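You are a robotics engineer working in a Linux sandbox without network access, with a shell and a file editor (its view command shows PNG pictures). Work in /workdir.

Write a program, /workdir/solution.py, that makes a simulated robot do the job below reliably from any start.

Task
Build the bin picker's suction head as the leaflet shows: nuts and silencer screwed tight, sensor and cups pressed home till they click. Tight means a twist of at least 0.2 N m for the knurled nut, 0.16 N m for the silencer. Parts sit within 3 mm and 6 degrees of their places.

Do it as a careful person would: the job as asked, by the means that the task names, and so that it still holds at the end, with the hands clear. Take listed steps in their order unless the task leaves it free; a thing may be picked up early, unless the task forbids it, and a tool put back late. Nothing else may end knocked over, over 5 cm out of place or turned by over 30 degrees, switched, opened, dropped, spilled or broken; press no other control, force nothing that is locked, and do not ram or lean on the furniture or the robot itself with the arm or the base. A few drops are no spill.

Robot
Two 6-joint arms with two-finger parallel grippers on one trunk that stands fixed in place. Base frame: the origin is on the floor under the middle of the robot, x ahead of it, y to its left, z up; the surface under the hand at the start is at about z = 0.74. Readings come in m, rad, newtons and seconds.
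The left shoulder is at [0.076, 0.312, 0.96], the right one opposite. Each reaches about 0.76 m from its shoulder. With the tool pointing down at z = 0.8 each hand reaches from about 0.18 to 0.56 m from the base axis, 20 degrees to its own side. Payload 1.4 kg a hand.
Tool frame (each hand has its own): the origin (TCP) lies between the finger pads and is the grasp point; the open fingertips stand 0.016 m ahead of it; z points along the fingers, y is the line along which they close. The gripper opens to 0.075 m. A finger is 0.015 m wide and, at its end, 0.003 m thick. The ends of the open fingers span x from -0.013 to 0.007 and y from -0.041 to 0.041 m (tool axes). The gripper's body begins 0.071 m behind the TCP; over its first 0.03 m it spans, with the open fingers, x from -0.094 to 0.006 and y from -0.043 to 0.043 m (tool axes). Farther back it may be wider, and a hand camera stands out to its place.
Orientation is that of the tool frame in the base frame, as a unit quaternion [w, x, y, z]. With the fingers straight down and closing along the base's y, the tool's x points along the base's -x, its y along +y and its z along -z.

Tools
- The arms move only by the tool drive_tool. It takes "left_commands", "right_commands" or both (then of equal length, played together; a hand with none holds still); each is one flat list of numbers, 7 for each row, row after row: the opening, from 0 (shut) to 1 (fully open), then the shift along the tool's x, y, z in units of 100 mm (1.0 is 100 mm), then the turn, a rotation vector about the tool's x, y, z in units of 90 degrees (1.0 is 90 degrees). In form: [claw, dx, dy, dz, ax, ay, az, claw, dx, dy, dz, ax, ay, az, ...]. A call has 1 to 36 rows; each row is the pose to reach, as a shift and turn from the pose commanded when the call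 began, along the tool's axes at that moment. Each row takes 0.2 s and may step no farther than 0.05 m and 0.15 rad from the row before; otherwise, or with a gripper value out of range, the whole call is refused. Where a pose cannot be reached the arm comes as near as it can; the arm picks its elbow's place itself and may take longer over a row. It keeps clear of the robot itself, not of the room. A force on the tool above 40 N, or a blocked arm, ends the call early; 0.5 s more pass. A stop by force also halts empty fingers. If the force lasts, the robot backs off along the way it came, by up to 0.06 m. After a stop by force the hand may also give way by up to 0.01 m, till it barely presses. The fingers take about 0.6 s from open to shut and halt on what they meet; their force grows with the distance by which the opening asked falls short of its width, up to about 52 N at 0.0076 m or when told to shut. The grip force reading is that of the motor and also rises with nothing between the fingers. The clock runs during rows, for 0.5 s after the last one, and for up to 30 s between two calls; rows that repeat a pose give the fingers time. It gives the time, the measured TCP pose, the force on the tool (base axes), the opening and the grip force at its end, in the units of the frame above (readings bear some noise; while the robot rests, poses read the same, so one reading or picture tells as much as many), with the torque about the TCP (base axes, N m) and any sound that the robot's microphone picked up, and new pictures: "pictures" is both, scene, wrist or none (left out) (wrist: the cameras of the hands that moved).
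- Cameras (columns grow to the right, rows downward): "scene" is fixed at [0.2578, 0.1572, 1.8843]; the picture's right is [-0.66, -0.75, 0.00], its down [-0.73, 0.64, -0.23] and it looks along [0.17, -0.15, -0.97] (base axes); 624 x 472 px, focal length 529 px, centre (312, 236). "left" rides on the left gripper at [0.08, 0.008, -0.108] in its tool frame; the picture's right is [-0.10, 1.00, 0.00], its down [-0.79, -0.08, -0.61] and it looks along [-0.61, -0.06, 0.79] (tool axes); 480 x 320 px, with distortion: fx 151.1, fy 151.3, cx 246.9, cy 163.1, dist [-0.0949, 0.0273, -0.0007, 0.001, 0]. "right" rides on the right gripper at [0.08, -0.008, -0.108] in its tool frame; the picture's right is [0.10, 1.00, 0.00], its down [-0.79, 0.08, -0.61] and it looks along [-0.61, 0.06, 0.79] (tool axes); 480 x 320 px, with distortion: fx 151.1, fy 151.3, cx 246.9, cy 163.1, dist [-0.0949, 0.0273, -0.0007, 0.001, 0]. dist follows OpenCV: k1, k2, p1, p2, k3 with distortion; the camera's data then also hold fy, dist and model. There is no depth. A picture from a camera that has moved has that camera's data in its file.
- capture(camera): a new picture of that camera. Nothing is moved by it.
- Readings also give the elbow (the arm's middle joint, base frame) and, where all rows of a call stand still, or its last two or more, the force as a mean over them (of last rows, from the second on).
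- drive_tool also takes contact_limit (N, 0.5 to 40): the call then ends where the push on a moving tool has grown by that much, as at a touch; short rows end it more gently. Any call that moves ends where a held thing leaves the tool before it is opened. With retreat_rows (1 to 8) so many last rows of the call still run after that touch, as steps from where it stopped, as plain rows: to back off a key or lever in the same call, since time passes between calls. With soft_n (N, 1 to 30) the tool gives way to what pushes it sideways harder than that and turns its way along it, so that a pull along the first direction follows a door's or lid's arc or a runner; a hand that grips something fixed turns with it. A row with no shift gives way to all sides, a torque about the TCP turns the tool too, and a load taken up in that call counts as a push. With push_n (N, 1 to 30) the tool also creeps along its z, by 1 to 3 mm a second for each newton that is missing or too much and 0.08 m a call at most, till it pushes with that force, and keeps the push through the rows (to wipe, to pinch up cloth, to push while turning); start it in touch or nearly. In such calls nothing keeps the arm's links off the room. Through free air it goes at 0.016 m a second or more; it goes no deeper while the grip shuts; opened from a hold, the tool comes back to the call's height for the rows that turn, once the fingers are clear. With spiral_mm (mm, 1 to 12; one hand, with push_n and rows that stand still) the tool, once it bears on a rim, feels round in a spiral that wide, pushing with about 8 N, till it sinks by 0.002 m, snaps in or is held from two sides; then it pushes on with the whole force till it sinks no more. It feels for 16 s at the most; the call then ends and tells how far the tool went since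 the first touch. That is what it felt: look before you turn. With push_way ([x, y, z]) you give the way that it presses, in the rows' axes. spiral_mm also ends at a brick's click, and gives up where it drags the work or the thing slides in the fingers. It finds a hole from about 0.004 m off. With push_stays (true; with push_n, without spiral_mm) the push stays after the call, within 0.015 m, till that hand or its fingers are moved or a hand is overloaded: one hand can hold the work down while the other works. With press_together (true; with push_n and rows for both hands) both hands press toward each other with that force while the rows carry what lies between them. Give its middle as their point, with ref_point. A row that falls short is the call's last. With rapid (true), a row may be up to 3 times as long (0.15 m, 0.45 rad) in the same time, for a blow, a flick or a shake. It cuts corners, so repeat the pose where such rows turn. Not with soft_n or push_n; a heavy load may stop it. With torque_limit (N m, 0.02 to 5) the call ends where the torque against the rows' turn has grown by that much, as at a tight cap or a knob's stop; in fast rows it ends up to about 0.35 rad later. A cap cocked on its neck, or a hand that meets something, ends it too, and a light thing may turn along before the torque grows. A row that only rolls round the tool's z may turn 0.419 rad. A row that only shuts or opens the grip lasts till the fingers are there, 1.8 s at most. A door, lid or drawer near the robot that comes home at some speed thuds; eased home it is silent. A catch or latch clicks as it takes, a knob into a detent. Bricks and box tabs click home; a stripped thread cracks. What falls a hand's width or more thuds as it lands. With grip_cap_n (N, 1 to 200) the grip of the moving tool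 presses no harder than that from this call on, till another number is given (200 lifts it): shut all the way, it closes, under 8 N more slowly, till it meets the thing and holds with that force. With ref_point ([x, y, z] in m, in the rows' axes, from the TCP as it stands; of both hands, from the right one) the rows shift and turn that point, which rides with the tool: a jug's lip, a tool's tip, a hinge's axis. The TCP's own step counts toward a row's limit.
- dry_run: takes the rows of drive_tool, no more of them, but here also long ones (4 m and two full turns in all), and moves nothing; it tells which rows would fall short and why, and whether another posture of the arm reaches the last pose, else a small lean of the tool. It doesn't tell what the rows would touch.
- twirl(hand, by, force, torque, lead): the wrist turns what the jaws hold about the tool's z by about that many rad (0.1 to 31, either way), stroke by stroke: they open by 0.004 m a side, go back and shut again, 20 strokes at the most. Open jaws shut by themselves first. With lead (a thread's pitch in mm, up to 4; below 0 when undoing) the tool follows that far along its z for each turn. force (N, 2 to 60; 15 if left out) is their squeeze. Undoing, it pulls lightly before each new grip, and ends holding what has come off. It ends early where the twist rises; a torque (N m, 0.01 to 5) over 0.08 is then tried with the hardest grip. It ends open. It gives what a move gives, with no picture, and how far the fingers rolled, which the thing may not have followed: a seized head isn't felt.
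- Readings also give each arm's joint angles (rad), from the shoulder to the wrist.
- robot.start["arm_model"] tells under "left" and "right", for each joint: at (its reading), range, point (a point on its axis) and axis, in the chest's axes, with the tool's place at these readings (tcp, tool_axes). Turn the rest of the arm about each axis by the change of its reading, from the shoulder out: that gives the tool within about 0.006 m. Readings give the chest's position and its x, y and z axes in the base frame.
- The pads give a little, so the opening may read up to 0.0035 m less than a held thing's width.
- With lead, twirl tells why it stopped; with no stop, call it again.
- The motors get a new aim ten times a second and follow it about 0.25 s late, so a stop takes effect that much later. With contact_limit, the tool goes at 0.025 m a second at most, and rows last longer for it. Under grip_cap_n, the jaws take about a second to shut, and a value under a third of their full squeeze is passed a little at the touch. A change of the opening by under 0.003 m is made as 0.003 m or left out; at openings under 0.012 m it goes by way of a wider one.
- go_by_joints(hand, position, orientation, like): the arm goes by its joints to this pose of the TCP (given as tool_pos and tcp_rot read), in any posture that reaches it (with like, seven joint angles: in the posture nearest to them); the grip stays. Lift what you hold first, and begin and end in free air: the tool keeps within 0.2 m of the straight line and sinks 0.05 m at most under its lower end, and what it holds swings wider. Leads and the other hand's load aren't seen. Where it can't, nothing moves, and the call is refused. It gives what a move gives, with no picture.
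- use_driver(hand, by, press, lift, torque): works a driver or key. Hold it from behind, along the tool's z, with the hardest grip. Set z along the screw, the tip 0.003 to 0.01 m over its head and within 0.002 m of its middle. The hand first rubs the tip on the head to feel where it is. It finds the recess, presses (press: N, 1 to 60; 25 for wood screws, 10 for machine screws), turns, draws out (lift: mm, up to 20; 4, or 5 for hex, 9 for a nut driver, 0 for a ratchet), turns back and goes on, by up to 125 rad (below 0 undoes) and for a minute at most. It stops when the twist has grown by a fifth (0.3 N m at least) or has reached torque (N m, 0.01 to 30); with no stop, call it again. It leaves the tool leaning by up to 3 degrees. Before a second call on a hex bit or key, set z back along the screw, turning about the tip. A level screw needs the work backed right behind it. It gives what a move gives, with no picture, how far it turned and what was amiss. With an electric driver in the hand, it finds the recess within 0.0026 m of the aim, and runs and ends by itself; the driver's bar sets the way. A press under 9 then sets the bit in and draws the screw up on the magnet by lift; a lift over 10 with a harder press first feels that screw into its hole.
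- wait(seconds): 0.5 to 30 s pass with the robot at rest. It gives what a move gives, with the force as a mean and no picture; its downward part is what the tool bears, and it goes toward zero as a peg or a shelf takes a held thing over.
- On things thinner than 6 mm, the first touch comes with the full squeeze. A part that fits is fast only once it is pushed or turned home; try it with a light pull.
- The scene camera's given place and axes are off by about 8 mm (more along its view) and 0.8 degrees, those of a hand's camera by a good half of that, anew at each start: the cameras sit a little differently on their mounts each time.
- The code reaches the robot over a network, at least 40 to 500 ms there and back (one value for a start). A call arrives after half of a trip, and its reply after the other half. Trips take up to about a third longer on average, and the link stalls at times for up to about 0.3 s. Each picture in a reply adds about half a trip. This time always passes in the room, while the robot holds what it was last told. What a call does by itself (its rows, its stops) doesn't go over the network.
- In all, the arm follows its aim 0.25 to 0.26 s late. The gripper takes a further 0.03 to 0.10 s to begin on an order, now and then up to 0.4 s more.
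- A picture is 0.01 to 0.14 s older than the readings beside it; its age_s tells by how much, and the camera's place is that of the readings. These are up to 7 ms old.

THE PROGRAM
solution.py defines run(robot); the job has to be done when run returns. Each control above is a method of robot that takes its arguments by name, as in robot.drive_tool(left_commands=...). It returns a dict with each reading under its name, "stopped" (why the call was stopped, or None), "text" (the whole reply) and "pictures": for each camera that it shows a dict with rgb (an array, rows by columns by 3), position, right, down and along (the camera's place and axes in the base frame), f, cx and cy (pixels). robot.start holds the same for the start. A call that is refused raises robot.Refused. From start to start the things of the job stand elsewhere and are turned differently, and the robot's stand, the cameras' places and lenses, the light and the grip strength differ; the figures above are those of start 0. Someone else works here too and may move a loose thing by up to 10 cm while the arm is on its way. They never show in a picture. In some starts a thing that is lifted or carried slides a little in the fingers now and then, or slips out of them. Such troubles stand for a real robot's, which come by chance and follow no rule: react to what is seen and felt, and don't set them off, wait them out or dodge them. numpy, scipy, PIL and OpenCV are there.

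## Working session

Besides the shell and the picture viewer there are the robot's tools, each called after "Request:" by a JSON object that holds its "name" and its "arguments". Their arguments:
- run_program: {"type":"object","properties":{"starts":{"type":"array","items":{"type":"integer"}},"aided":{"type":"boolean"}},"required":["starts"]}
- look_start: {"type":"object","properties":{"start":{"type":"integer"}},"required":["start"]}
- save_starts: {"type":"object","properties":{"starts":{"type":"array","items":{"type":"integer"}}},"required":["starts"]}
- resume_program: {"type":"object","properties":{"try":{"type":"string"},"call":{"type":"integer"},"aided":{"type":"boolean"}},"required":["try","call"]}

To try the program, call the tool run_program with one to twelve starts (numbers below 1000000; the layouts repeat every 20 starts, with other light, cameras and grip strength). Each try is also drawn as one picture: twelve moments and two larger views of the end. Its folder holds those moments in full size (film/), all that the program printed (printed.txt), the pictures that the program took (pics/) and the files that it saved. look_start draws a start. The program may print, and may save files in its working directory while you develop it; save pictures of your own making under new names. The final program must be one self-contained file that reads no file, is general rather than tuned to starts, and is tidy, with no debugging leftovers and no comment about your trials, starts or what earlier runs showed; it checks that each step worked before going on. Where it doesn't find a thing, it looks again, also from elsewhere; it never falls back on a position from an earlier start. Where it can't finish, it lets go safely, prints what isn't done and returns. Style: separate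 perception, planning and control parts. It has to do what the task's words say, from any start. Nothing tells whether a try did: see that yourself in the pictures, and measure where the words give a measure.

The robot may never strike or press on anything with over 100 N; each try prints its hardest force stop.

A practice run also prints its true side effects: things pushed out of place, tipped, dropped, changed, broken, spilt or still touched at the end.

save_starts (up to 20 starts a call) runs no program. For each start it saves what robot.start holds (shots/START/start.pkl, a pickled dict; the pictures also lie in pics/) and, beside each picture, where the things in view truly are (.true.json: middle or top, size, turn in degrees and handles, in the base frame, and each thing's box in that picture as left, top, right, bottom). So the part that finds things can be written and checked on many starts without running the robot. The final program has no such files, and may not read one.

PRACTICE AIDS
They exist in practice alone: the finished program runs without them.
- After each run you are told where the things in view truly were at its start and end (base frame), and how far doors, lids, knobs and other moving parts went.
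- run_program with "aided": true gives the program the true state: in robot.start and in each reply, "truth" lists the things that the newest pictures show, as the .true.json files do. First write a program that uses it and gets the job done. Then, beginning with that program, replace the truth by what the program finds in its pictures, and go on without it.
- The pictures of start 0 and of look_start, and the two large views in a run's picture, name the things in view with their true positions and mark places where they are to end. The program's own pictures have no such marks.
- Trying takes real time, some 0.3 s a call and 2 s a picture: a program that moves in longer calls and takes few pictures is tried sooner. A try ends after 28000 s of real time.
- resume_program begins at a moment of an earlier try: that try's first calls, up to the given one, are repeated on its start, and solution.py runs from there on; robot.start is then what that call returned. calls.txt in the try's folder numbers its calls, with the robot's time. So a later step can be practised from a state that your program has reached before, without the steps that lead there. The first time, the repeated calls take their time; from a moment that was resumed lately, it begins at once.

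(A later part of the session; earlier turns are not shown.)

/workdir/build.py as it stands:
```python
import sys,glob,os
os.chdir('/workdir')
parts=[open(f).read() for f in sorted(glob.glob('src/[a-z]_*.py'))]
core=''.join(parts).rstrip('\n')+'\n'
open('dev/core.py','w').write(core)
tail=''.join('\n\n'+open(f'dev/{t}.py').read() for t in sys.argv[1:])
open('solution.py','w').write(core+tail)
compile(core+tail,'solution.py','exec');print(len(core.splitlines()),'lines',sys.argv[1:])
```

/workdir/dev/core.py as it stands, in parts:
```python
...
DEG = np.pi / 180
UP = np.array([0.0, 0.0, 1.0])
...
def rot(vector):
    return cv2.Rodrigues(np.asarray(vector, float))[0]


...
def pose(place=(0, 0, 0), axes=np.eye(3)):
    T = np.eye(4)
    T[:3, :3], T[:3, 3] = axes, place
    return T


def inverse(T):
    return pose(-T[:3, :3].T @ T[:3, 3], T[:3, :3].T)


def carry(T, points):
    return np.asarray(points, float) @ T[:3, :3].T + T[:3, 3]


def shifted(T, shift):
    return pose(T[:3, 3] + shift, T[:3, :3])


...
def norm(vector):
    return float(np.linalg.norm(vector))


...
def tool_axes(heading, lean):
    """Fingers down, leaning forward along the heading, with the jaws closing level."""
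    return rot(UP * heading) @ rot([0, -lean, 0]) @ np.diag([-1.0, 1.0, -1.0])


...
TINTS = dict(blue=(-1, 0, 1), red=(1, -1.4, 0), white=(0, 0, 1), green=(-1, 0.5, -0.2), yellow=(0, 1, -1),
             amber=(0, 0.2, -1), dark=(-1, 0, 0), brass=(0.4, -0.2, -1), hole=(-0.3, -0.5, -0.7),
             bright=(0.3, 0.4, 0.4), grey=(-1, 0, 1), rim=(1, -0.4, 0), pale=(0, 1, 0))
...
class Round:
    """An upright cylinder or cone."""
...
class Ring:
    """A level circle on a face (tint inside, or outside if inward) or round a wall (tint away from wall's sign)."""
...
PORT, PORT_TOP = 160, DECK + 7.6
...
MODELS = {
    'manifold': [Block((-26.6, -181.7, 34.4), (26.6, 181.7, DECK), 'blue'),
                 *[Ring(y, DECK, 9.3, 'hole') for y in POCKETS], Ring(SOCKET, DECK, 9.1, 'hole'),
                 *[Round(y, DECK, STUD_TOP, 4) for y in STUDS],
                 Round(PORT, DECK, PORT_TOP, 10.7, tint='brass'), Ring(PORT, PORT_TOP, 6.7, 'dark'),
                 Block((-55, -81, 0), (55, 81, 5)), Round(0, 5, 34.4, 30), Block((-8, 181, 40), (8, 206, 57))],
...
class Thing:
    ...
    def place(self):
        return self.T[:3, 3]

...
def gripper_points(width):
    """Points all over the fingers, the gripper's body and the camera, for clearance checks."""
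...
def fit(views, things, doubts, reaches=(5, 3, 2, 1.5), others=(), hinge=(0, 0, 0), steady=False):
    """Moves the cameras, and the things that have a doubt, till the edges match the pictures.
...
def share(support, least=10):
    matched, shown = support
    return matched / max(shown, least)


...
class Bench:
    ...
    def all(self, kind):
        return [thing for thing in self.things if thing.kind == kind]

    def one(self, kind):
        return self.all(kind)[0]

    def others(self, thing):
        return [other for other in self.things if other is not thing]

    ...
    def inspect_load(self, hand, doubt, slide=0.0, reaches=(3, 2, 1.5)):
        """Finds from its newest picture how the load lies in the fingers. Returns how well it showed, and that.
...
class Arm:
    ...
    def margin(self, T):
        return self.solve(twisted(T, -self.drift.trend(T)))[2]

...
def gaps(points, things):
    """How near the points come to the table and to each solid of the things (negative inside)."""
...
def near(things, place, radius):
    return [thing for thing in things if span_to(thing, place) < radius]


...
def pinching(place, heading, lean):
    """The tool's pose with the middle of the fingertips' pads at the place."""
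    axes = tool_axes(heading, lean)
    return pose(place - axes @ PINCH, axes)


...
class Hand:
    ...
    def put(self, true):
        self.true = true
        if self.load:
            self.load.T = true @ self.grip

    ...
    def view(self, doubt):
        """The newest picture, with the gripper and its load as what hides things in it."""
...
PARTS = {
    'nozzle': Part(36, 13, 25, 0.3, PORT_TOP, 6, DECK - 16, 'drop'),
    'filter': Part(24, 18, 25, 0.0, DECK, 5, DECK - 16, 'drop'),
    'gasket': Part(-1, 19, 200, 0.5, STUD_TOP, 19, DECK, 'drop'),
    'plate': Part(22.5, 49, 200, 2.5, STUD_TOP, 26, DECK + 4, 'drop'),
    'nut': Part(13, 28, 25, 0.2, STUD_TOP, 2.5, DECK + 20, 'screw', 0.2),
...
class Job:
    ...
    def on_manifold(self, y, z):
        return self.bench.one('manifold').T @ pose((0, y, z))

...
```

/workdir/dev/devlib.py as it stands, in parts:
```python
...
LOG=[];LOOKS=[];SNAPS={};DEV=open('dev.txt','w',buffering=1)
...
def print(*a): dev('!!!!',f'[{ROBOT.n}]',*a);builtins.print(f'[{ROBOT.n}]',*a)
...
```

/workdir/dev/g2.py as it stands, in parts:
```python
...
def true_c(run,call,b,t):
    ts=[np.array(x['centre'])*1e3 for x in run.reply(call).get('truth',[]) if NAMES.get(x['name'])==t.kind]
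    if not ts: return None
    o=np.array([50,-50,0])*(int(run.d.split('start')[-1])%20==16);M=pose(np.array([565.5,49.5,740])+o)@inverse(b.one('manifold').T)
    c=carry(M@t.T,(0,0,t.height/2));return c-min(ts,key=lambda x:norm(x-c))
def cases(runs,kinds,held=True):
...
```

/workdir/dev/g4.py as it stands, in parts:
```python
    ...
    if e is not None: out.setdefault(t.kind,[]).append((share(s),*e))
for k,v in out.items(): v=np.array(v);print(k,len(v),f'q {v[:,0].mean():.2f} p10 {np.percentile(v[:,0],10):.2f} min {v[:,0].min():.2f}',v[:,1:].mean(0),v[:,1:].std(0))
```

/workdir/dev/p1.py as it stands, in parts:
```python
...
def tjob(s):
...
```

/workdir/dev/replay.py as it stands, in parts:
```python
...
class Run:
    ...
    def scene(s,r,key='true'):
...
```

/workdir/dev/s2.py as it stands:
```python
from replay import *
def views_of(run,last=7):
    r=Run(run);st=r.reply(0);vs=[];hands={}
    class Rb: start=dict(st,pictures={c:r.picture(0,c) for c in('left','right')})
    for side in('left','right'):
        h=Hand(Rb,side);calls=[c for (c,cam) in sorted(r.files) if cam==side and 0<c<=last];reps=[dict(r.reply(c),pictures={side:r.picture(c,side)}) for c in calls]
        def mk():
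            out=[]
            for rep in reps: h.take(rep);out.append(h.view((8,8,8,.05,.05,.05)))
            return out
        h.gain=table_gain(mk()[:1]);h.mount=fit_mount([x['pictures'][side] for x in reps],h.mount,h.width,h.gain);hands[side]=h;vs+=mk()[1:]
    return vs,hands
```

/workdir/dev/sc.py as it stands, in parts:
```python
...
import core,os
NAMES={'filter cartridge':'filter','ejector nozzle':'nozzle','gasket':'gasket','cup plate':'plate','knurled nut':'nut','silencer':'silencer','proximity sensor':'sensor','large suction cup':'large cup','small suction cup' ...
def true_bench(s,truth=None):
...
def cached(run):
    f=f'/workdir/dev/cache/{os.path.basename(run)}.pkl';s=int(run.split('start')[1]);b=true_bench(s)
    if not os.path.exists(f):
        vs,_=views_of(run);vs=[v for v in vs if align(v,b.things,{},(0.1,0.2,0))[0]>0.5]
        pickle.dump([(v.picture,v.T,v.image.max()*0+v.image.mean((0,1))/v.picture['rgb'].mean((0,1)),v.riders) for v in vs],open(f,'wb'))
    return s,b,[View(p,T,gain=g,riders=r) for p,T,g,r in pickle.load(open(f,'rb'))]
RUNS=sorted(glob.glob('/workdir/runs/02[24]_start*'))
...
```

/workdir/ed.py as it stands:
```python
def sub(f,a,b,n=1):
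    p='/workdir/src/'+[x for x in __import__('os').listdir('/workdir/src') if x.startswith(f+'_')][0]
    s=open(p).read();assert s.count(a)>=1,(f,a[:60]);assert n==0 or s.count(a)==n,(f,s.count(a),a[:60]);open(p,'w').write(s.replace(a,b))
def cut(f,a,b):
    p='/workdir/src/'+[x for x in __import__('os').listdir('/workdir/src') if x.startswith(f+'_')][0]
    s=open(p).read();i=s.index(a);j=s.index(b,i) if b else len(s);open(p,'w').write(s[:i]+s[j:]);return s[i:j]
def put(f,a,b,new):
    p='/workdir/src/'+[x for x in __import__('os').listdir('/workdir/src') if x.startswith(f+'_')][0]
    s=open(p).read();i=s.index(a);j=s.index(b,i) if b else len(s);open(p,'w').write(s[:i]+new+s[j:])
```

```bash
cd /workdir/dev && export OMP_NUM_THREADS=1 OPENBLAS_NUM_THREADS=1 && cat > s6.py <<'E'
from sc import *
from g2 import true_c,cases
def model(top,foot,hole):
    m=[Round(0, 0, 11, 8.8, tint=foot, foot=True, cap=False), Round(0, 13, 33, 12),Round(0, 33, 34, 13.6, tint=top, n=28)]
    return m+([Ring(0,hole,2.6,'hole',n=10)] if hole else [])
core.TINTS['mid']=(0.2,0.4,-1);core.TINTS['y2']=(0.5,0.5,-1)
SV=[cached(r) for r in RUNS]
ST=[(run,r) for run,r in cases(('022','024'),['small cup'],False)][::2]
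HE=[(run,r) for run,r in cases(('022','024'),['small cup'],True)][::2]
for var in eval(sys.argv[1]):
    core.MODELS['small cup'][:]=model(*var);o=[]
    for s,b,vs in SV:
        for t0 in b.all('small cup'):
            t=Thing('small cup',shifted(t0.T,(1.5,-1.5,0)));sup=fit(vs,[t],{t:(6,6,0,0,0,0)},(4,2.5,1.5),near(b.others(t0),t.place,200),steady=True)[t]
            o.append((share(sup,35),*(t.place-t0.place)))
    rep=lambda tag,v:print(var,tag,len(v),f'q {v[:,0].mean():.2f} p10 {np.percentile(v[:,0],10):.2f} min {v[:,0].min():.2f}',v[:,1:].mean(0),v[:,1:].std(0))
    rep('survey',np.array(o));o=[]
    for run,r in ST:
        b,h,l=run.scene(r);t=next(iter(l));v=h.view((0,)*6)
        s=fit([v],[t],{t:(1.2,1.2,0.8,0,0,0)},(4,2.5,1.5),b.others(t),steady=True)[t];e=true_c(run,r['call'],b,t)
        if e is not None and norm(e)<8: o.append((share(s),*e))
    rep('stand',np.array(o));o=[]
    for run,r in HE:
        b,h,l=run.scene(r);h.grip=r['grip'];h.put(h.true);e0=true_c(run,r['call'],b,h.load)
        if e0 is None or abs(e0).max()>2.5 or h.width<0.8*27: continue
        q,g=b.inspect_load(h,(0.2,0.2,1.5,0,0.005,0));h.grip=g;h.put(h.true);o.append((q,*true_c(run,r['call'],b,h.load)))
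    rep('held',np.array(o))
E
python3 s6.py "[('amber','amber',0),('yellow','yellow',0),('yellow','amber',0)]" > o1 & python3 s6.py "[('mid','mid',0),('y2','y2',0),('y2','amber',0)]" > o2; wait; cat o1 o2
```

```text
('amber', 'amber', 0) survey 40 q 0.57 p10 0.48 min 0.36 [-0.3 -2.2 0.0] [0.5 0.4 0.0]
('amber', 'amber', 0) stand 51 q 0.73 p10 0.59 min 0.50 [-0.2 -0.1 -0.4] [0.8 0.6 0.3]
('amber', 'amber', 0) held 46 q 0.84 p10 0.71 min 0.60 [0.4 -1.0 -0.4] [0.8 0.7 0.7]
('yellow', 'yellow', 0) survey 40 q 0.85 p10 0.79 min 0.76 [-0.1 0.4 0.0] [0.2 0.3 0.0]
('yellow', 'yellow', 0) stand 51 q 0.76 p10 0.54 min 0.32 [-0.4 0.3 -0.1] [0.6 0.3 0.3]
('yellow', 'yellow', 0) held 46 q 0.56 p10 0.47 min 0.27 [0.4 -1.0 0.1] [0.9 0.7 0.8]
('yellow', 'amber', 0) survey 40 q 0.95 p10 0.91 min 0.87 [-0.2 0.2 0.0] [0.2 0.2 0.0]
('yellow', 'amber', 0) stand 51 q 0.61 p10 0.34 min 0.23 [-0.1 -0.1 -0.1] [0.9 0.6 0.4]
('yellow', 'amber', 0) held 46 q 0.49 p10 0.37 min 0.20 [0.4 -1.0 -0.3] [0.9 0.7 1.0]
('mid', 'mid', 0) survey 40 q 0.80 p10 0.72 min 0.66 [-0.4 -0.7 0.0] [0.5 0.6 0.0]
('mid', 'mid', 0) stand 51 q 0.93 p10 0.86 min 0.57 [-0.1 0.1 -0.3] [0.7 0.4 0.3]
('mid', 'mid', 0) held 46 q 0.92 p10 0.82 min 0.69 [0.4 -1.0 -0.4] [0.8 0.7 0.8]
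('y2', 'y2', 0) survey 40 q 0.89 p10 0.83 min 0.80 [-0.1 0.4 0.0] [0.2 0.2 0.0]
('y2', 'y2', 0) stand 51 q 0.75 p10 0.54 min 0.32 [-0.4 0.3 -0.1] [0.6 0.3 0.4]
('y2', 'y2', 0) held 46 q 0.58 p10 0.48 min 0.27 [0.4 -1.0 0.1] [0.9 0.7 0.8]
('y2', 'amber', 0) survey 40 q 0.95 p10 0.91 min 0.87 [-0.2 0.2 0.0] [0.2 0.2 0.0]
('y2', 'amber', 0) stand 51 q 0.60 p10 0.36 min 0.20 [-0.1 -0.1 -0.1] [0.9 0.6 0.3]
('y2', 'amber', 0) held 46 q 0.51 p10 0.36 min 0.20 [0.4 -1.0 -0.3] [0.9 0.7 1.0]
```

```bash
cd /workdir && python3 - <<'E'
from ed import *
sub('b',"amber=(0, 0.2, -1)","amber=(0.25, 0.4, -1)")
E
cd dev && cat > m1.py <<'E'
import pickle,glob,numpy as np,sys
sys.path.insert(0,'.')
import core
for d in sorted(glob.glob('/workdir/runs/0[12]*_start*')):
    try: LOG,LOOKS=pickle.load(open(d+'/log.pkl','rb'))[:2]
    except Exception: continue
    if not LOG[0][2].get('truth') or len(LOG)<100: continue
    prev=[];out=[]
    for i,l in enumerate(LOG):
        tr=l[2].get('truth')
        if not tr or not l[2].get('pictures'): continue
        tools=[np.array(l[2][s+'_tool_pos'])*1e3 for s in('left','right')]
        for t in tr:
            c=np.array(t['centre'])*1e3
            if c[2]>785: continue
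            same=[p for p in prev if p[0]==t['name']]
            if i>8 and same and min(np.linalg.norm(p[1]-c) for p in same)>3: out.append((i,t['name'][:12],c.round().astype(int).tolist(),round(min(np.linalg.norm(p[1]-c) for p in same)),round(min(np.linalg.norm(c-x) for x in tools))))
            prev.append((t['name'],c))
    print(d.split('/')[-1],[o for o in out if o[-1]>22])
E
python3 m1.py
```

```text
013_start10 []
018_start1 [(125, 'cup plate', [588, 403, 783], 16, 33), (127, 'cup plate', [591, 408, 769], 10, 65), (200, 'cup plate', [594, 406, 784], 7, 33)]
018_start3 []
019_start0 []
019_start1 []
019_start16 [(11, 'ejector nozz', [397, 0, 770], 301, 29), (13, 'ejector nozz', [400, -3, 760], 11, 60), (222, 'silencer', [398, 0, 765], 245, 31), (224, 'silencer', [400, 0, 758], 7, 62), (299, 'small suctio', [392, 7, 767], 270, 26), (301, 'small suctio', [400, 2, 757], 14, 60)]
019_start2 []
019_start4 []
019_start6 []
019_start7 [(301, 'large suctio', [386, 14, 760], 352, 29), (303, 'large suctio', [389, 11, 757], 5, 57)]
019_start8 []
022_start0 []
022_start1 []
022_start10 []
022_start11 []
022_start12 []
022_start13 [(85, 'knurled nut', [459, 238, 750], 16, 124), (86, 'knurled nut', [460, 234, 748], 5, 165)]
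022_start2 [(378, 'large suctio', [397, 8, 777], 354, 33), (379, 'large suctio', [398, 7, 764], 13, 33), (381, 'large suctio', [397, 6, 757], 7, 65)]
022_start6 []
022_start8 []
022_start9 []
024_start0 []
024_start1 [(24, 'filter cartr', [475, -181, 760], 3, 40)]
024_start12 []
024_start13 []
024_start14 []
024_start16 [(11, 'ejector nozz', [398, -2, 775], 299, 30), (12, 'ejector nozz', [399, -2, 765], 10, 29), (14, 'ejector nozz', [399, -3, 760], 5, 60), (285, 'silencer', [396, -1, 777], 247, 29), (286, 'silencer', [399, -4, 764], 14, 29), (288, 'silencer', [397, -3, 758], 6, 60)]
024_start17 [(79, 'knurled nut', [401, 108, 748], 7, 143)]
024_start6 []
024_start8 []
024_start9 []
```

Request:
{"name": "save_starts", "arguments": {"starts": [25,45,28,26,36]}}

```text
shots/25: start.pkl, pics/000_scene.true.json, pics/000_right.true.json, pics/000_left.true.json
shots/45: start.pkl, pics/000_scene.true.json, pics/000_right.true.json, pics/000_left.true.json
shots/28: start.pkl, pics/000_scene.true.json, pics/000_right.true.json, pics/000_left.true.json
shots/26: start.pkl, pics/000_scene.true.json, pics/000_right.true.json, pics/000_left.true.json
shots/36: start.pkl, pics/000_scene.true.json, pics/000_right.true.json, pics/000_left.true.json
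```

```bash
cd /workdir && python3 - <<'E'
import json,glob,pickle
for s in [5,25,45,8,28,6,26,16,36]:
    f=sorted(glob.glob(f'shots/{s}/pics/*scene*.true.json'))
    t=json.load(open(f[0]));t=t if isinstance(t,list) else t.get('things',t)
    print(s,[(x['name'][:8],[round(v*1e3) for v in (x.get('centre') or x.get('middle'))[:2]]) for x in t if x['name'] in('knurled nut','silencer','gasket','cup plate')])
for s in range(20):
    t=pickle.load(open(f'dev/truth{s}.pkl','rb'))
    print(s,[(x['name'][:3],[round(v*1e3) for v in x['centre'][:2]]) for x in t if x['name'] in('knurled nut','silencer','gasket','cup plate')])
E
```

```text
5 [('gasket', [581, -305]), ('cup plat', [581, 405]), ('knurled ', [416, 110]), ('knurled ', [608, 207]), ('silencer', [610, -136])]
25 [('gasket', [581, -305]), ('cup plat', [581, 405]), ('knurled ', [416, 110]), ('knurled ', [608, 207]), ('silencer', [610, -136])]
45 [('gasket', [581, -305]), ('cup plat', [581, 405]), ('knurled ', [416, 110]), ('knurled ', [608, 207]), ('silencer', [611, -136])]
8 [('gasket', [585, -306]), ('cup plat', [581, 405]), ('knurled ', [395, 89]), ('knurled ', [477, 95]), ('silencer', [419, -17])]
28 [('gasket', [585, -306]), ('cup plat', [581, 405]), ('knurled ', [395, 89]), ('knurled ', [477, 95]), ('silencer', [419, -17])]
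6 [('gasket', [581, -305]), ('cup plat', [581, 405]), ('knurled ', [451, 41]), ('knurled ', [500, 148]), ('silencer', [347, 9])]
26 [('gasket', [581, -305]), ('cup plat', [581, 405]), ('knurled ', [451, 41]), ('knurled ', [500, 148]), ('silencer', [347, 9])]
16 [('gasket', [631, -355]), ('cup plat', [631, 355]), ('knurled ', [477, 108]), ('knurled ', [497, 57]), ('silencer', [570, -175])]
36 [('gasket', [631, -355]), ('cup plat', [631, 355]), ('knurled ', [477, 108]), ('knurled ', [497, 57]), ('silencer', [570, -175])]
0 [('gas', [581, -305]), ('cup', [581, 405]), ('knu', [474, 149]), ('knu', [425, 202]), ('sil', [431, -20])]
1 [('gas', [581, -305]), ('cup', [581, 405]), ('knu', [405, 77]), ('knu', [473, 224]), ('sil', [372, -47])]
2 [('gas', [581, -305]), ('cup', [581, 405]), ('knu', [438, 41]), ('knu', [501, 127]), ('sil', [492, -56])]
3 [('gas', [581, -305]), ('cup', [581, 405]), ('knu', [497, 25]), ('knu', [429, 217]), ('sil', [499, -111])]
4 [('gas', [581, -305]), ('cup', [581, 405]), ('knu', [457, 80]), ('knu', [430, 186]), ('sil', [503, -53])]
5 [('gas', [581, -305]), ('cup', [581, 405]), ('knu', [416, 110]), ('knu', [608, 207]), ('sil', [610, -136])]
6 [('gas', [581, -305]), ('cup', [581, 405]), ('knu', [451, 41]), ('knu', [500, 148]), ('sil', [347, 9])]
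7 [('gas', [581, -305]), ('cup', [581, 405]), ('knu', [461, 92]), ('knu', [526, 186]), ('sil', [428, -113])]
8 [('gas', [585, -306]), ('cup', [581, 405]), ('knu', [395, 89]), ('knu', [477, 95]), ('sil', [419, -17])]
9 [('gas', [581, -305]), ('cup', [581, 405]), ('knu', [493, 21]), ('knu', [510, 213]), ('sil', [383, -15])]
10 [('gas', [581, -305]), ('cup', [581, 405]), ('knu', [410, 49]), ('knu', [492, 157]), ('sil', [478, -27])]
11 [('gas', [581, -305]), ('cup', [581, 405]), ('knu', [444, 72]), ('knu', [383, 99]), ('sil', [428, -5])]
12 [('gas', [581, -305]), ('cup', [581, 405]), ('knu', [448, 15]), ('knu', [496, 87]), ('sil', [372, -26])]
13 [('gas', [581, -305]), ('cup', [581, 405]), ('knu', [452, 97]), ('knu', [456, 222]), ('sil', [486, -25])]
14 [('gas', [581, -305]), ('cup', [581, 405]), ('knu', [482, 136]), ('knu', [464, 83]), ('sil', [503, -116])]
15 [('gas', [581, -305]), ('cup', [581, 405]), ('knu', [501, 71]), ('knu', [447, 198]), ('sil', [409, 30])]
16 [('gas', [631, -355]), ('cup', [631, 355]), ('knu', [477, 108]), ('knu', [497, 57]), ('sil', [570, -175])]
17 [('gas', [581, -305]), ('cup', [581, 405]), ('knu', [424, 41]), ('knu', [394, 109]), ('sil', [510, -121])]
18 [('gas', [581, -305]), ('cup', [581, 405]), ('knu', [483, 67]), ('knu', [428, 202]), ('sil', [422, -85])]
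19 [('gas', [585, -306]), ('cup', [581, 405]), ('knu', [460, 82]), ('knu', [387, 125]), ('sil', [441, -91])]
```

```bash
cd /workdir && python3 build.py devlib && cd dev && cat p1.py | head -30 && cat p2.py && grep -n "SURVEY\|####\|!!!" ../runs/023_start5/dev.txt | cut -c1-200
```

```text
1543 lines ['devlib']
from replay import *
import time
NAMES={'filter cartridge':'filter','ejector nozzle':'nozzle','gasket':'gasket','cup plate':'plate','knurled nut':'nut','silencer':'silencer','proximity sensor':'sensor','large suction cup':'large cup','small suction cup':'small cup'}
def tjob(s):
    class Rb: start=pickle.load(open(f'/workdir/shots/{s}/start.pkl','rb'))
    job=Job(Rb);b=job.bench
    for t in pickle.load(open(f'/workdir/dev/truth{s}.pkl','rb')):
        k=NAMES.get(t['name'])
        if k: b.things.append(Thing(k,pose([t['centre'][0]*1e3,t['centre'][1]*1e3,t['foot_top_z'][0]*1e3],rot(UP*(t['yaw']+90)*DEG))))
    o=np.array([50,-50,0])*(s==16)
    for k,p in(('manifold',(565.8,49.8)),('rack',(476,-285)),('tray',(476,385))): b.things.append(Thing(k,pose(np.r_[p,TABLE]+o)))
    return job
def desc(w): return f"{w.hand.side[0]} c={w.cost:.1f} ln={np.degrees(np.arccos(-w.grasp[2,2])):.0f} h={yaw_of(w.grasp)/DEG:.0f}>{'' if w.headings is None else np.degrees(w.headings).round().astype(int).tolist()}"
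if __name__=='__main__':
  for s in map(int,sys.argv[1:]):
    job=tjob(s);b=job.bench;t0=time.time();o=[]
    while job.to_do:
        kind,y=job.to_do[0];part=PARTS[kind];seat,mouth=job.on_manifold(y,part.seat),job.on_manifold(y,part.mouth)
        places=sorted(p for k,p in job.to_do if k==kind);c=sorted((t for t in b.all(kind) if not t.fitted),key=lambda t:t.place[1])
        if len(c)==len(places):
          thing=c[places.index(y)]
          foot=shifted(mouth,-UP*(part.depth+1)) if part.finish=='drop' else seat;sc=part.finish=='screw'
          if s in(0,16) or sc:
            w=job.best_way(thing,foot,sc);x=f'{kind}{thing.place[:2].astype(int).tolist()} {desc(w)}'
            if w.cost>job.EASY and not thing.long:
                spot=job.free_spot(thing);x+=f' RELAY {spot[:2,3].astype(int).tolist()} {desc(job.best_way(thing,spot))} | {desc(job.best_way(Thing(kind,spot),foot,sc))}'
            o.append(x)
          thing.T,thing.fitted=seat,True
        job.to_do.pop(0)
    print(s,f'{time.time()-t0:.0f}s',*o,sep='\n   ' if s in(0,16) else ' ;; ')
from p1 import *
job=tjob(5);b=job.bench
for k in('gasket','plate','nozzle','filter'):
    for t in b.all(k): b.things.remove(t)
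nut=max(b.all('nut'),key=lambda t:t.place[0]);arm=job.hands[0].arm;obs=near(b.others(nut),nut.place,250)
def hooking(place,heading,lean):
    axes=tool_axes(heading,lean);return pose(place-axes@(FINGER_FRONT,0,16),axes)
for op in (4,8,12):
    P=gripper_points(op);R=[]
    for lean in range(35,61,5):
        for h in range(-110,-69,5):
            a=rot(UP*h*DEG)[:,0];T=hooking(nut.place+a*(14+4+5*np.tan(lean*DEG))+UP*11,h*DEG,lean*DEG)
            R.append((round(awkwardness(arm,T,P,obs),1),lean,h,round(min(arm.margin(T),arm.margin(shifted(T,UP*30))),2),round(gaps(carry(T,P),obs).min(),1),round(min(gaps(carry(shifted(T,UP*z),P),obs).min() for z in(10,20,30,50)),1),round(gaps(carry(shifted(T,-a*30),P),obs).min(),1)))
    print(op,sorted(R)[:6])
seat=job.on_manifold(104,DECK+20)
for y in (240,255,270,285):
    nut.T=pose((608,y,740));print(y,desc(job.best_way(nut,seat,True)),desc(job.best_way(nut,job.free_spot(nut))))grep: ../runs/023_start5/dev.txt: No such file or directory
```

```bash
cd /workdir/dev && export OMP_NUM_THREADS=1 OPENBLAS_NUM_THREADS=1 && ls ../runs/023_start5 | head; cat > p3.py <<'E'
from p1 import *
job=tjob(5);b=job.bench
nut=max(b.all('nut'),key=lambda t:t.place[0]);arm=job.hands[0].arm;obs=near(b.others(nut),nut.place,120)
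mode=sys.argv[1];R=[]
for lean in range(15,56,5):
  for h in range(-110,-39,5):
    for roll in (-20,-10,0,10,20):
      ax=rot(rot(UP*h*DEG)[:,0]*roll*DEG)@tool_axes(h*DEG,lean*DEG);a=rot(UP*h*DEG)[:,0]
      if mode=='pinch':
        opts=[(pose(nut.place+UP*z-a*back-ax@(5,0,15),ax),gripper_points(w),(z,back)) for z in (8,11,14) for back,w in ((0,33),(4,32),(7,29))]
      else:
        opts=[(pose(nut.place+(dx,dy,16)-ax@(-5,0,16),ax),gripper_points(0),(dx,dy)) for dx in (0,3,6) for dy in (0,4)]
      for T,P,tag in opts:
        m=arm.margin(T)
        if m>0.12: R.append((round(gaps(carry(T,P),obs).min(),1),lean,h,roll,tag,round(m,2),round(arm.margin(shifted(T,(0,45,0))),2),round(min(gaps(carry(shifted(T,UP*z),P),obs).min() for z in(10,20,30,50)),1)))
R.sort(reverse=True)
for r in R[:6]+[r for r in R if r[3]==0][:8]: print(r)
E
python3 p3.py pinch > o1 & python3 p3.py press > o2; wait; cat o1; echo; cat o2
```

```text
pics
(-7.3, 50, -60, -20, (8, 7), 0.2, 0.01, -9.0)
(-7.4, 50, -60, -20, (14, 7), 0.2, 0.01, -9.0)
(-7.4, 50, -60, -20, (11, 7), 0.2, 0.01, -9.0)
(-7.5, 55, -60, -20, (14, 7), 0.42, 0.2, -9.5)
(-7.5, 55, -60, -20, (11, 7), 0.42, 0.2, -9.5)
(-7.7, 50, -70, -10, (14, 7), 0.19, 0.02, -8.8)
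(-9.4, 50, -80, 0, (8, 7), 0.25, 0.08, -10.0)
(-9.4, 45, -80, 0, (11, 7), 0.21, 0.08, -10.1)
(-9.6, 40, -80, 0, (14, 7), 0.15, 0.06, -9.0)
(-10.0, 55, -80, 0, (14, 7), 0.27, 0.06, -8.7)
(-10.0, 55, -80, 0, (11, 7), 0.27, 0.07, -8.7)
(-10.0, 55, -80, 0, (8, 7), 0.27, 0.07, -8.7)
(-10.0, 50, -80, 0, (14, 7), 0.24, 0.08, -8.3)
(-10.0, 50, -80, 0, (11, 7), 0.25, 0.08, -8.3)

(1.8, 45, -50, -20, (6, 4), 0.42, 0.27, 1.4)
(0.9, 40, -50, -20, (6, 4), 0.16, 0.03, 0.9)
(0.5, 40, -50, -20, (3, 4), 0.21, 0.08, 0.5)
(0.2, 40, -75, 0, (6, 4), 0.26, 0.16, 2.9)
(-0.1, 40, -50, -20, (6, 0), 0.17, 0.05, -0.1)
(-0.1, 35, -55, -10, (6, 4), 0.22, 0.15, 0.3)
(0.2, 40, -75, 0, (6, 4), 0.26, 0.16, 2.9)
(-0.4, 35, -75, 0, (6, 4), 0.16, 0.1, 2.8)
(-0.4, 35, -75, 0, (6, 0), 0.17, 0.1, 1.7)
(-0.8, 30, -70, 0, (6, 4), 0.19, 0.15, 1.7)
(-1.1, 40, -75, 0, (6, 0), 0.26, 0.17, 2.0)
(-1.1, 40, -80, 0, (0, 4), 0.15, 0.05, 0.2)
(-1.2, 35, -75, 0, (3, 4), 0.21, 0.14, 1.2)
(-1.3, 40, -70, 0, (6, 4), 0.44, 0.35, 1.7)
```

```bash
cd /workdir/dev && export OMP_NUM_THREADS=1 OPENBLAS_NUM_THREADS=1 && cat > p3.py <<'E'
from p1 import *
job=tjob(5);b=job.bench
nut=max(b.all('nut'),key=lambda t:t.place[0]);arm=job.hands[0].arm;obs=near(b.others(nut),nut.place,120)
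mode=sys.argv[1];R=[];P=gripper_points(0)
for lean in range(15,76,5):
  for h in range(-120,1,10):
    for spin in range(-120,121,15):
      ax=tool_axes(h*DEG,lean*DEG)@rot(UP*spin*DEG)
      tips=np.array([(x,y,16) for x in(-5,7) for y in(-3,3)])@ax.T;low=tips[tips[:,2]<tips[:,2].min()+1].mean(0)
      if mode=='hook': opts=[(pose(nut.place+(dx,-18,9)-low,ax),(dx,)) for dx in (0,4)]
      else: opts=[(pose(nut.place+(dx,dy,16)-low,ax),(dx,dy)) for dx,dy in ((0,0),(4,0))]
      for T,tag in opts:
        m=arm.margin(T)
        if m>0.12: R.append((round(gaps(carry(T,P),obs).min(),1),lean,h,spin,tag,round(m,2),round(arm.margin(shifted(T,(0,45,0))),2),round(min(gaps(carry(shifted(T,UP*z),P),obs).min() for z in(10,20,30,50)),1),round(gaps(carry(T,P),[nut])[1:].min(),1)))
R.sort(reverse=True)
for r in R[:14]: print(r)
E
python3 p3.py hook > o1 & python3 p3.py press > o2; wait; cat o1; echo; cat o2
```

```text
(2.2, 35, -60, -60, (4,), 0.15, 0.09, 3.7, 0.8)
(1.5, 55, -70, -75, (4,), 0.13, -0.05, 2.6, -1.6)
(1.4, 35, -60, -75, (4,), 0.14, 0.07, 1.4, 0.8)
(0.8, 40, -60, -75, (4,), 0.3, 0.21, 1.9, 0.5)
(0.0, 60, -70, -75, (4,), 0.21, 0.0, 3.5, -2.4)
(-0.0, 60, -70, -90, (4,), 0.26, 0.04, -0.0, -2.4)
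(0.0, 55, -70, -90, (4,), 0.19, 0.0, 0.0, -1.6)
(0.0, 40, -60, -60, (4,), 0.32, 0.24, 2.6, 0.5)
(-0.1, 30, -50, -45, (4,), 0.26, 0.26, 2.9, 1.4)
(-0.3, 25, -40, -30, (4,), 0.22, 0.26, 3.1, 2.0)
(-0.4, 20, -10, -15, (4,), 0.14, 0.23, 1.9, 0.2)
(-0.5, 25, -40, -45, (4,), 0.21, 0.23, 3.3, 2.0)
(-0.6, 35, -60, -45, (4,), 0.2, 0.16, 2.9, 0.9)
(-1.0, 50, -70, -60, (4,), 0.12, -0.02, 1.4, -0.7)

(4.3, 40, -60, -75, (4, 0), 0.27, 0.15, 4.3, 0.7)
(4.1, 30, -50, -60, (4, 0), 0.25, 0.2, 5.7, 0.7)
(3.6, 30, -50, -75, (4, 0), 0.28, 0.22, 3.6, 0.7)
(3.3, 45, -60, -75, (4, 0), 0.41, 0.27, 3.3, 0.7)
(3.3, 25, -40, -45, (4, 0), 0.22, 0.22, 3.3, 0.7)
(2.8, 20, 0, 0, (4, 0), 0.14, 0.24, 5.9, 0.7)
(2.7, 35, -60, -60, (4, 0), 0.13, 0.05, 5.3, 0.7)
(2.5, 50, -60, -75, (4, 0), 0.54, 0.38, 4.5, 0.7)
(2.2, 20, -20, -15, (4, 0), 0.13, 0.19, 5.5, 0.4)
(2.1, 35, -60, -75, (0, 0), 0.18, 0.09, 2.8, 0.7)
(2.0, 35, -50, -75, (4, 0), 0.49, 0.41, 2.0, 0.7)
(1.9, 40, -60, -60, (4, 0), 0.29, 0.19, 3.5, 0.7)
(1.9, 20, -10, -15, (4, 0), 0.17, 0.24, 5.3, 0.4)
(1.9, 20, -20, -30, (4, 0), 0.15, 0.19, 5.4, 0.7)
```

```bash
cd /workdir/dev && export OMP_NUM_THREADS=1 OPENBLAS_NUM_THREADS=1 && cat > p3.py <<'E'
from p1 import *
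job=tjob(5);b=job.bench
nut=max(b.all('nut'),key=lambda t:t.place[0]);arm=job.hands[0].arm;obs=near(b.others(nut),nut.place,120)
print(nut.place)
P=gripper_points(38)
for over in (0,3,5,7,9):
  R=[]
  for lean in range(12,30,1):
    for h in range(-40,41,5):
      T=pinching(nut.place+UP*13+rot(UP*h*DEG)[:,0]*over,h*DEG,lean*DEG)
      m=arm.margin(T)
      if m>0.03: R.append((round(gaps(carry(T,P),obs).min(),1),lean,h,round(m,2),round(arm.margin(shifted(T,UP*30)),2),round(arm.margin(shifted(T,(0,50,0))),2)))
  R.sort(reverse=True);print(over,R[:3],[r for r in R if r[3]>0.1][:2])
E
python3 p3.py; grep -h "out of reach" ../runs/0*/dev.txt | cut -c1-260 | sort | uniq -c | sort -rn | head
```

```text
[608.0 207.0 740.0]
0 [(-3.0, 17, 0, 0.08, 0.02, 0.18), (-3.7, 18, 0, 0.14, 0.09, 0.24), (-4.4, 19, 0, 0.21, 0.16, 0.31)] [(-3.7, 18, 0, 0.14, 0.09, 0.24), (-4.4, 19, 0, 0.21, 0.16, 0.31)]
3 [(-0.2, 17, 0, 0.03, -0.02, 0.13), (-0.7, 18, 0, 0.1, 0.04, 0.2), (-1.4, 19, 0, 0.17, 0.11, 0.27)] [(-1.4, 19, 0, 0.17, 0.11, 0.27), (-2.1, 20, 0, 0.23, 0.18, 0.33)]
5 [(-0.5, 18, 5, 0.06, 0.01, 0.16), (-0.5, 18, 0, 0.07, 0.01, 0.17), (-0.9, 19, 0, 0.14, 0.08, 0.24)] [(-0.9, 19, 0, 0.14, 0.08, 0.24), (-1.0, 19, 5, 0.13, 0.07, 0.23)]
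7 [(-0.1, 18, 0, 0.04, -0.02, 0.14), (-0.5, 18, 5, 0.03, -0.02, 0.13), (-0.5, 18, -5, 0.04, -0.01, 0.14)] [(-0.9, 19, 0, 0.11, 0.05, 0.21), (-0.9, 19, -5, 0.11, 0.06, 0.21)]
9 [(1.0, 19, 0, 0.08, 0.02, 0.17), (0.2, 20, 0, 0.14, 0.09, 0.24), (-0.6, 19, 5, 0.07, 0.01, 0.17)] [(0.2, 20, 0, 0.14, 0.09, 0.24), (-0.7, 21, 0, 0.21, 0.16, 0.31)]
      2       TEXT ["left hand out of reach, approached as far as the arm can: row 2 (row 2: the arm can't take that pose from this posture; short by 0.007 m and 0.0 rad)"]
      1 !!!! [269] Stopped, as the left arm was stopped: out of reach. Not done: [('small cup', -20), ('small cup', 20), ('large cup', -60), ('large cup', 60)].
      1 !!!! [268] Trying again, as the left arm was stopped: out of reach.
      1 !!!! [267] Trying again, as the left arm was stopped: out of reach.
      1 !!!! [266] Trying again, as the left arm was stopped: out of reach.
      1 !!!! [265] Trying again, as the left arm was stopped: out of reach.
      1 !!!! [264] Trying again, as the left arm was stopped: out of reach.
      1       TEXT ['right hand out of reach, approached as far as the arm can: row 10 (row 10: the arm would meet the other arm; short by 0.013 m and 0.0 rad)']
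      1       TEXT ['left hand out of reach, approached as far as the arm can: row 5 (row 5: the arm is stretched; short by 0.008 m and 0.0 rad)']
      1       TEXT ['left hand out of reach, approached as far as the arm can: row 3 (row 3: the arm is stretched; short by 0.004 m and 0.0 rad)']
```

```bash
cd /workdir/dev && export OMP_NUM_THREADS=1 OPENBLAS_NUM_THREADS=1 && cat > p3.py <<'E'
from p1 import *
job=tjob(5);b=job.bench
for k,y in(('nozzle',PORT),('gasket',0),('plate',0)): b.one(k).T=job.on_manifold(y,PARTS[k].seat)
nut=max(b.all('nut'),key=lambda t:t.place[0]);arm=job.hands[0].arm;obs=near(b.others(nut),nut.place,120)
P=gripper_points(38)
for over,lean,h in((3,18,0),(5,18,0),(7,18,0),(5,19,0),(5,19,-10),(5,19,10),(6,20,-15)):
    T=pinching(nut.place+UP*13+rot(UP*h*DEG)[:,0]*over,h*DEG,lean*DEG);Q=carry(T,P);o=[]
    for t in obs:
        for i,s in enumerate(t.shapes):
            if s.planes is None: continue
            g=(carry(inverse(t.T),Q)@s.planes[:,:3].T+s.planes[:,3]).max(1)
            if g.min()<6: o.append((t.kind,i,round(g.min(),1),P[g.argmin()].tolist()))
    print(over,lean,h,round(arm.margin(T),2),round(Q[:,2].min()-740,1),o)
E
python3 p3.py
```

```text
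3 18 0 0.1 6.4 [('gasket', 0, 0.5, [7.0, -39.25, -44.0]), ('plate', 0, -3.9, [7.0, -40.9, -55.0]), ('manifold', 0, -0.7, [7.0, -19.0, -33.0])]
5 18 0 0.07 6.4 [('gasket', 0, 0.5, [7.0, -39.25, -44.0]), ('plate', 0, -3.9, [7.0, -40.9, -55.0]), ('manifold', 0, -0.5, [7.0, -19.0, -44.0])]
7 18 0 0.04 6.4 [('gasket', 0, 0.5, [7.0, -39.25, -44.0]), ('plate', 0, -3.9, [7.0, -40.9, -55.0]), ('manifold', 0, -0.1, [7.0, -19.0, -44.0])]
5 19 0 0.14 6.3 [('gasket', 0, 0.9, [7.0, -39.25, -44.0]), ('plate', 0, -3.9, [7.0, -40.9, -55.0]), ('manifold', 0, -0.9, [7.0, -19.0, -44.0])]
5 19 -10 0.14 6.3 [('gasket', 0, 0.1, [-2.9583333333333286, -39.25, -44.0]), ('plate', 0, -1.6, [-6.108333333333334, -40.9, -55.0]), ('manifold', 0, -5.3, [7.0, -35.125, -33.0])]
5 19 10 0.11 6.3 [('gasket', 0, 2.7, [7.0, -39.25, -44.0]), ('plate', 0, -0.7, [8.0, -45.0, -66.0]), ('manifold', 0, -2.5, [7.0, 19.0, -33.0])]
6 20 -15 0.19 6.2 [('gasket', 0, 1.6, [-2.9583333333333286, -39.25, -44.0]), ('plate', 0, 0.1, [-6.108333333333334, -40.9, -55.0]), ('manifold', 0, -7.7, [7.0, -35.125, -33.0])]
```

```bash
cd /workdir && for r in 024_start8 024_start17 022_start13 018_start1; do echo "== $r"; grep -B5 -A6 -m1 "left the tool" runs/$r/dev.txt | cut -c1-235; done
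```

```text
== 024_start8
---- pick nut [396.4 88.5 740.0] r c=5.0 ln=42 h=49>[76, -24]
[169] l move w=35.7 F=[0.6 0.4 0.2] Mz=0.00 off=[1.4 1.5 1.2] [0.2 -0.2 -0.1]
[170] r move q=1.00 sur=[-0.6 0.7 -2.7] nut:0.83 w=40.6 F=[0.9 -0.2 0.1] Mz=-0.01 off=[-0.7 -0.5 -4.2] [-0.5 -0.3 0.5] TRUE=[395  89 748] 0/-62 e-t=[-0.5 -0.4 -0.8]
[171] r settle q=0.98 sur=[1.3 0.4 -0.4] nut:0.72 w=40.6 F=[0.0 0.2 0.8] Mz=-0.01 off=[0.8 0.4 -1.6] [-0.5 -0.0 0.0] TRUE=[395  89 748] 0/-62 e-t=[-0.5 -0.4 -0.8]
[172] r pick q=0.96 sur=[-0.1 0.2 -0.4] nut:0.67 w=26.3 F=[0.2 0.8 0.6] Mz=0.01 TRUE=[395  89 748] 0/-61 e-t=[-0.4 -0.4 -0.8]
[173] r move w=0.0 F=[0.4 0.7 0.5] Mz=0.00 off=[-144.0 121.8 9.1] [0.5 -0.4 19.7] STOP stopped in row 8 (right hand): the held thing left the tool; the commanded pose is now the measured one
      TEXT ['stopped in row 8 (right hand): the held thing left the tool; the commanded pose is now the measured one']
!!!! [173] Trying again, as the right arm was stopped: stopped in row 8 (right hand): the held thing left the tool; the commanded pose is now the measured one.
######## recover (None,) call 173 t=515 cpu=39 real=601
[174] r move w=0.0 F=[-0.8 -0.1 -1.1] Mz=0.03 off=[-1.2 0.5 8.5] [-0.2 -0.0 -0.0]
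[175] l move q=1.00 sur=[0.2 -0.7 -1.0]  w=74.7 F=[0.8 -1.2 0.6] Mz=0.01 off=[0.8 3.0 -3.1] [0.6 0.2 0.4]
######## fit ('nut', -104) call 175 t=524 cpu=40 real=609
== 024_start17
[74] l move q=0.94 sur=[-0.2 -2.6 -0.2] nut:0.83 w=41.0 F=[-0.1 -0.2 1.3] Mz=0.02 off=[1.7 -3.2 -2.0] [0.2 0.1 0.1] TRUE=[394 109 748] 0/-112 e-t=[-0.7 -0.8 -0.4]
[75] l settle q=0.94 sur=[0.2 0.8 -1.1] nut:0.77 w=41.0 F=[0.2 -1.4 1.5] Mz=0.01 off=[1.8 0.8 -2.7] [0.1 -0.2 0.3] TRUE=[394 109 748] 0/-112 e-t=[-0.8 -0.9 -0.7]
[76] l settle q=0.94 sur=[0.6 0.6 -0.2] nut:0.77 w=41.0 F=[1.4 1.2 -1.7] Mz=0.00 off=[1.9 -0.5 0.1] [-0.3 -0.4 -0.0] TRUE=[394 109 748] 0/-112 e-t=[-0.9 -0.9 -0.7]
[77] l settle q=0.94 sur=[-0.4 0.2 0.1] nut:0.74 w=41.0 F=[-0.1 1.7 -0.6] Mz=-0.02 off=[1.3 -0.4 0.6] [-0.2 -0.2 0.0] TRUE=[394 109 748] 0/-112 e-t=[-0.9 -0.8 -0.7]
[78] l pick q=0.94 sur=[0.3 -0.2 0.0] nut:0.77 w=26.2 F=[-0.3 0.5 0.2] Mz=-0.03 TRUE=[394 109 748] 0/-111 e-t=[-1.1 -0.9 -0.8]
[79] l move w=0.0 F=[2.9 -3.2 0.0] Mz=0.06 off=[-103.4 -23.0 1.4] [-0.1 -0.4 -8.0] STOP stopped in row 9 (left hand): the held thing left the tool; the commanded pose is now the measured one
      TEXT ['stopped in row 9 (left hand): the held thing left the tool; the commanded pose is now the measured one']
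!!!! [79] Trying again, as the left arm was stopped: stopped in row 9 (left hand): the held thing left the tool; the commanded pose is now the measured one.
######## recover (None,) call 79 t=241 cpu=33 real=307
[80] l move q=0.97 sur=[0.9 -1.3 1.9]  w=75.0 F=[-0.1 -0.2 0.3] Mz=0.03 off=[1.5 -1.8 10.1] [0.1 0.4 0.6]
######## fit ('nut', 104) call 80 t=243 cpu=34 real=310
---- pick nut [401.9 107.8 740.0] l c=3.7 ln=30 h=-29>[34, -66]
== 022_start13
---- pick nut [453.7 222.2 740.0] l c=4.2 ln=36 h=-11>[34, -66]
[81] l move q=0.98 sur=[-0.9 1.0 0.5] nut:0.75 w=41.1 F=[0.2 0.4 -0.4] Mz=-0.01 off=[-1.5 0.9 -0.3] [-0.1 0.8 0.4] TRUE=[456 222 748] 0/-84 e-t=[-0.3 0.2 -0.7]
[82] l settle q=0.98 sur=[0.0 -1.1 -0.2] nut:0.60 w=41.1 F=[-2.0 0.8 1.9] Mz=-0.02 off=[-0.7 -1.9 -1.6] [-0.1 0.3 -0.1] TRUE=[456 222 748] 0/-84 e-t=[-0.3 0.2 -0.7]
[83] l settle q=0.98 sur=[-0.5 -0.1 -0.3] nut:0.62 w=41.1 F=[1.7 -1.0 -1.1] Mz=-0.02 off=[0.2 -1.1 -0.2] [-0.0 -0.0 -0.1] TRUE=[456 222 748] 0/-84 e-t=[-0.4 0.1 -0.9]
[84] l pick q=0.98 sur=[0.3 -0.2 -0.1] nut:0.64 w=25.8 F=[1.0 -0.3 -0.3] Mz=-0.01 TRUE=[456 221 748] 0/-84 e-t=[-0.5 0.8 -0.6]
[85] l move w=7.2 F=[-2.1 0.0 0.7] Mz=-0.04 off=[-80.8 45.0 3.5] [0.0 -0.6 3.2] STOP stopped in row 8 (left hand): the held thing left the tool; the commanded pose is now the measured one
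      TEXT ['stopped in row 8 (left hand): the held thing left the tool; the commanded pose is now the measured one']
!!!! [85] Trying again, as the left arm was stopped: stopped in row 8 (left hand): the held thing left the tool; the commanded pose is now the measured one.
######## recover (None,) call 85 t=282 cpu=35 real=359
[86] l move q=0.93 sur=[1.8 0.2 0.3]  w=75.0 F=[-0.9 0.5 -0.5] Mz=0.00 off=[1.3 0.2 9.4] [-0.1 0.6 0.1]
######## fit ('nut', 104) call 86 t=285 cpu=36 real=364
---- pick nut [457.2 235.7 740.0] l c=4.2 ln=36 h=-9>[34, -66]
== 018_start1
```

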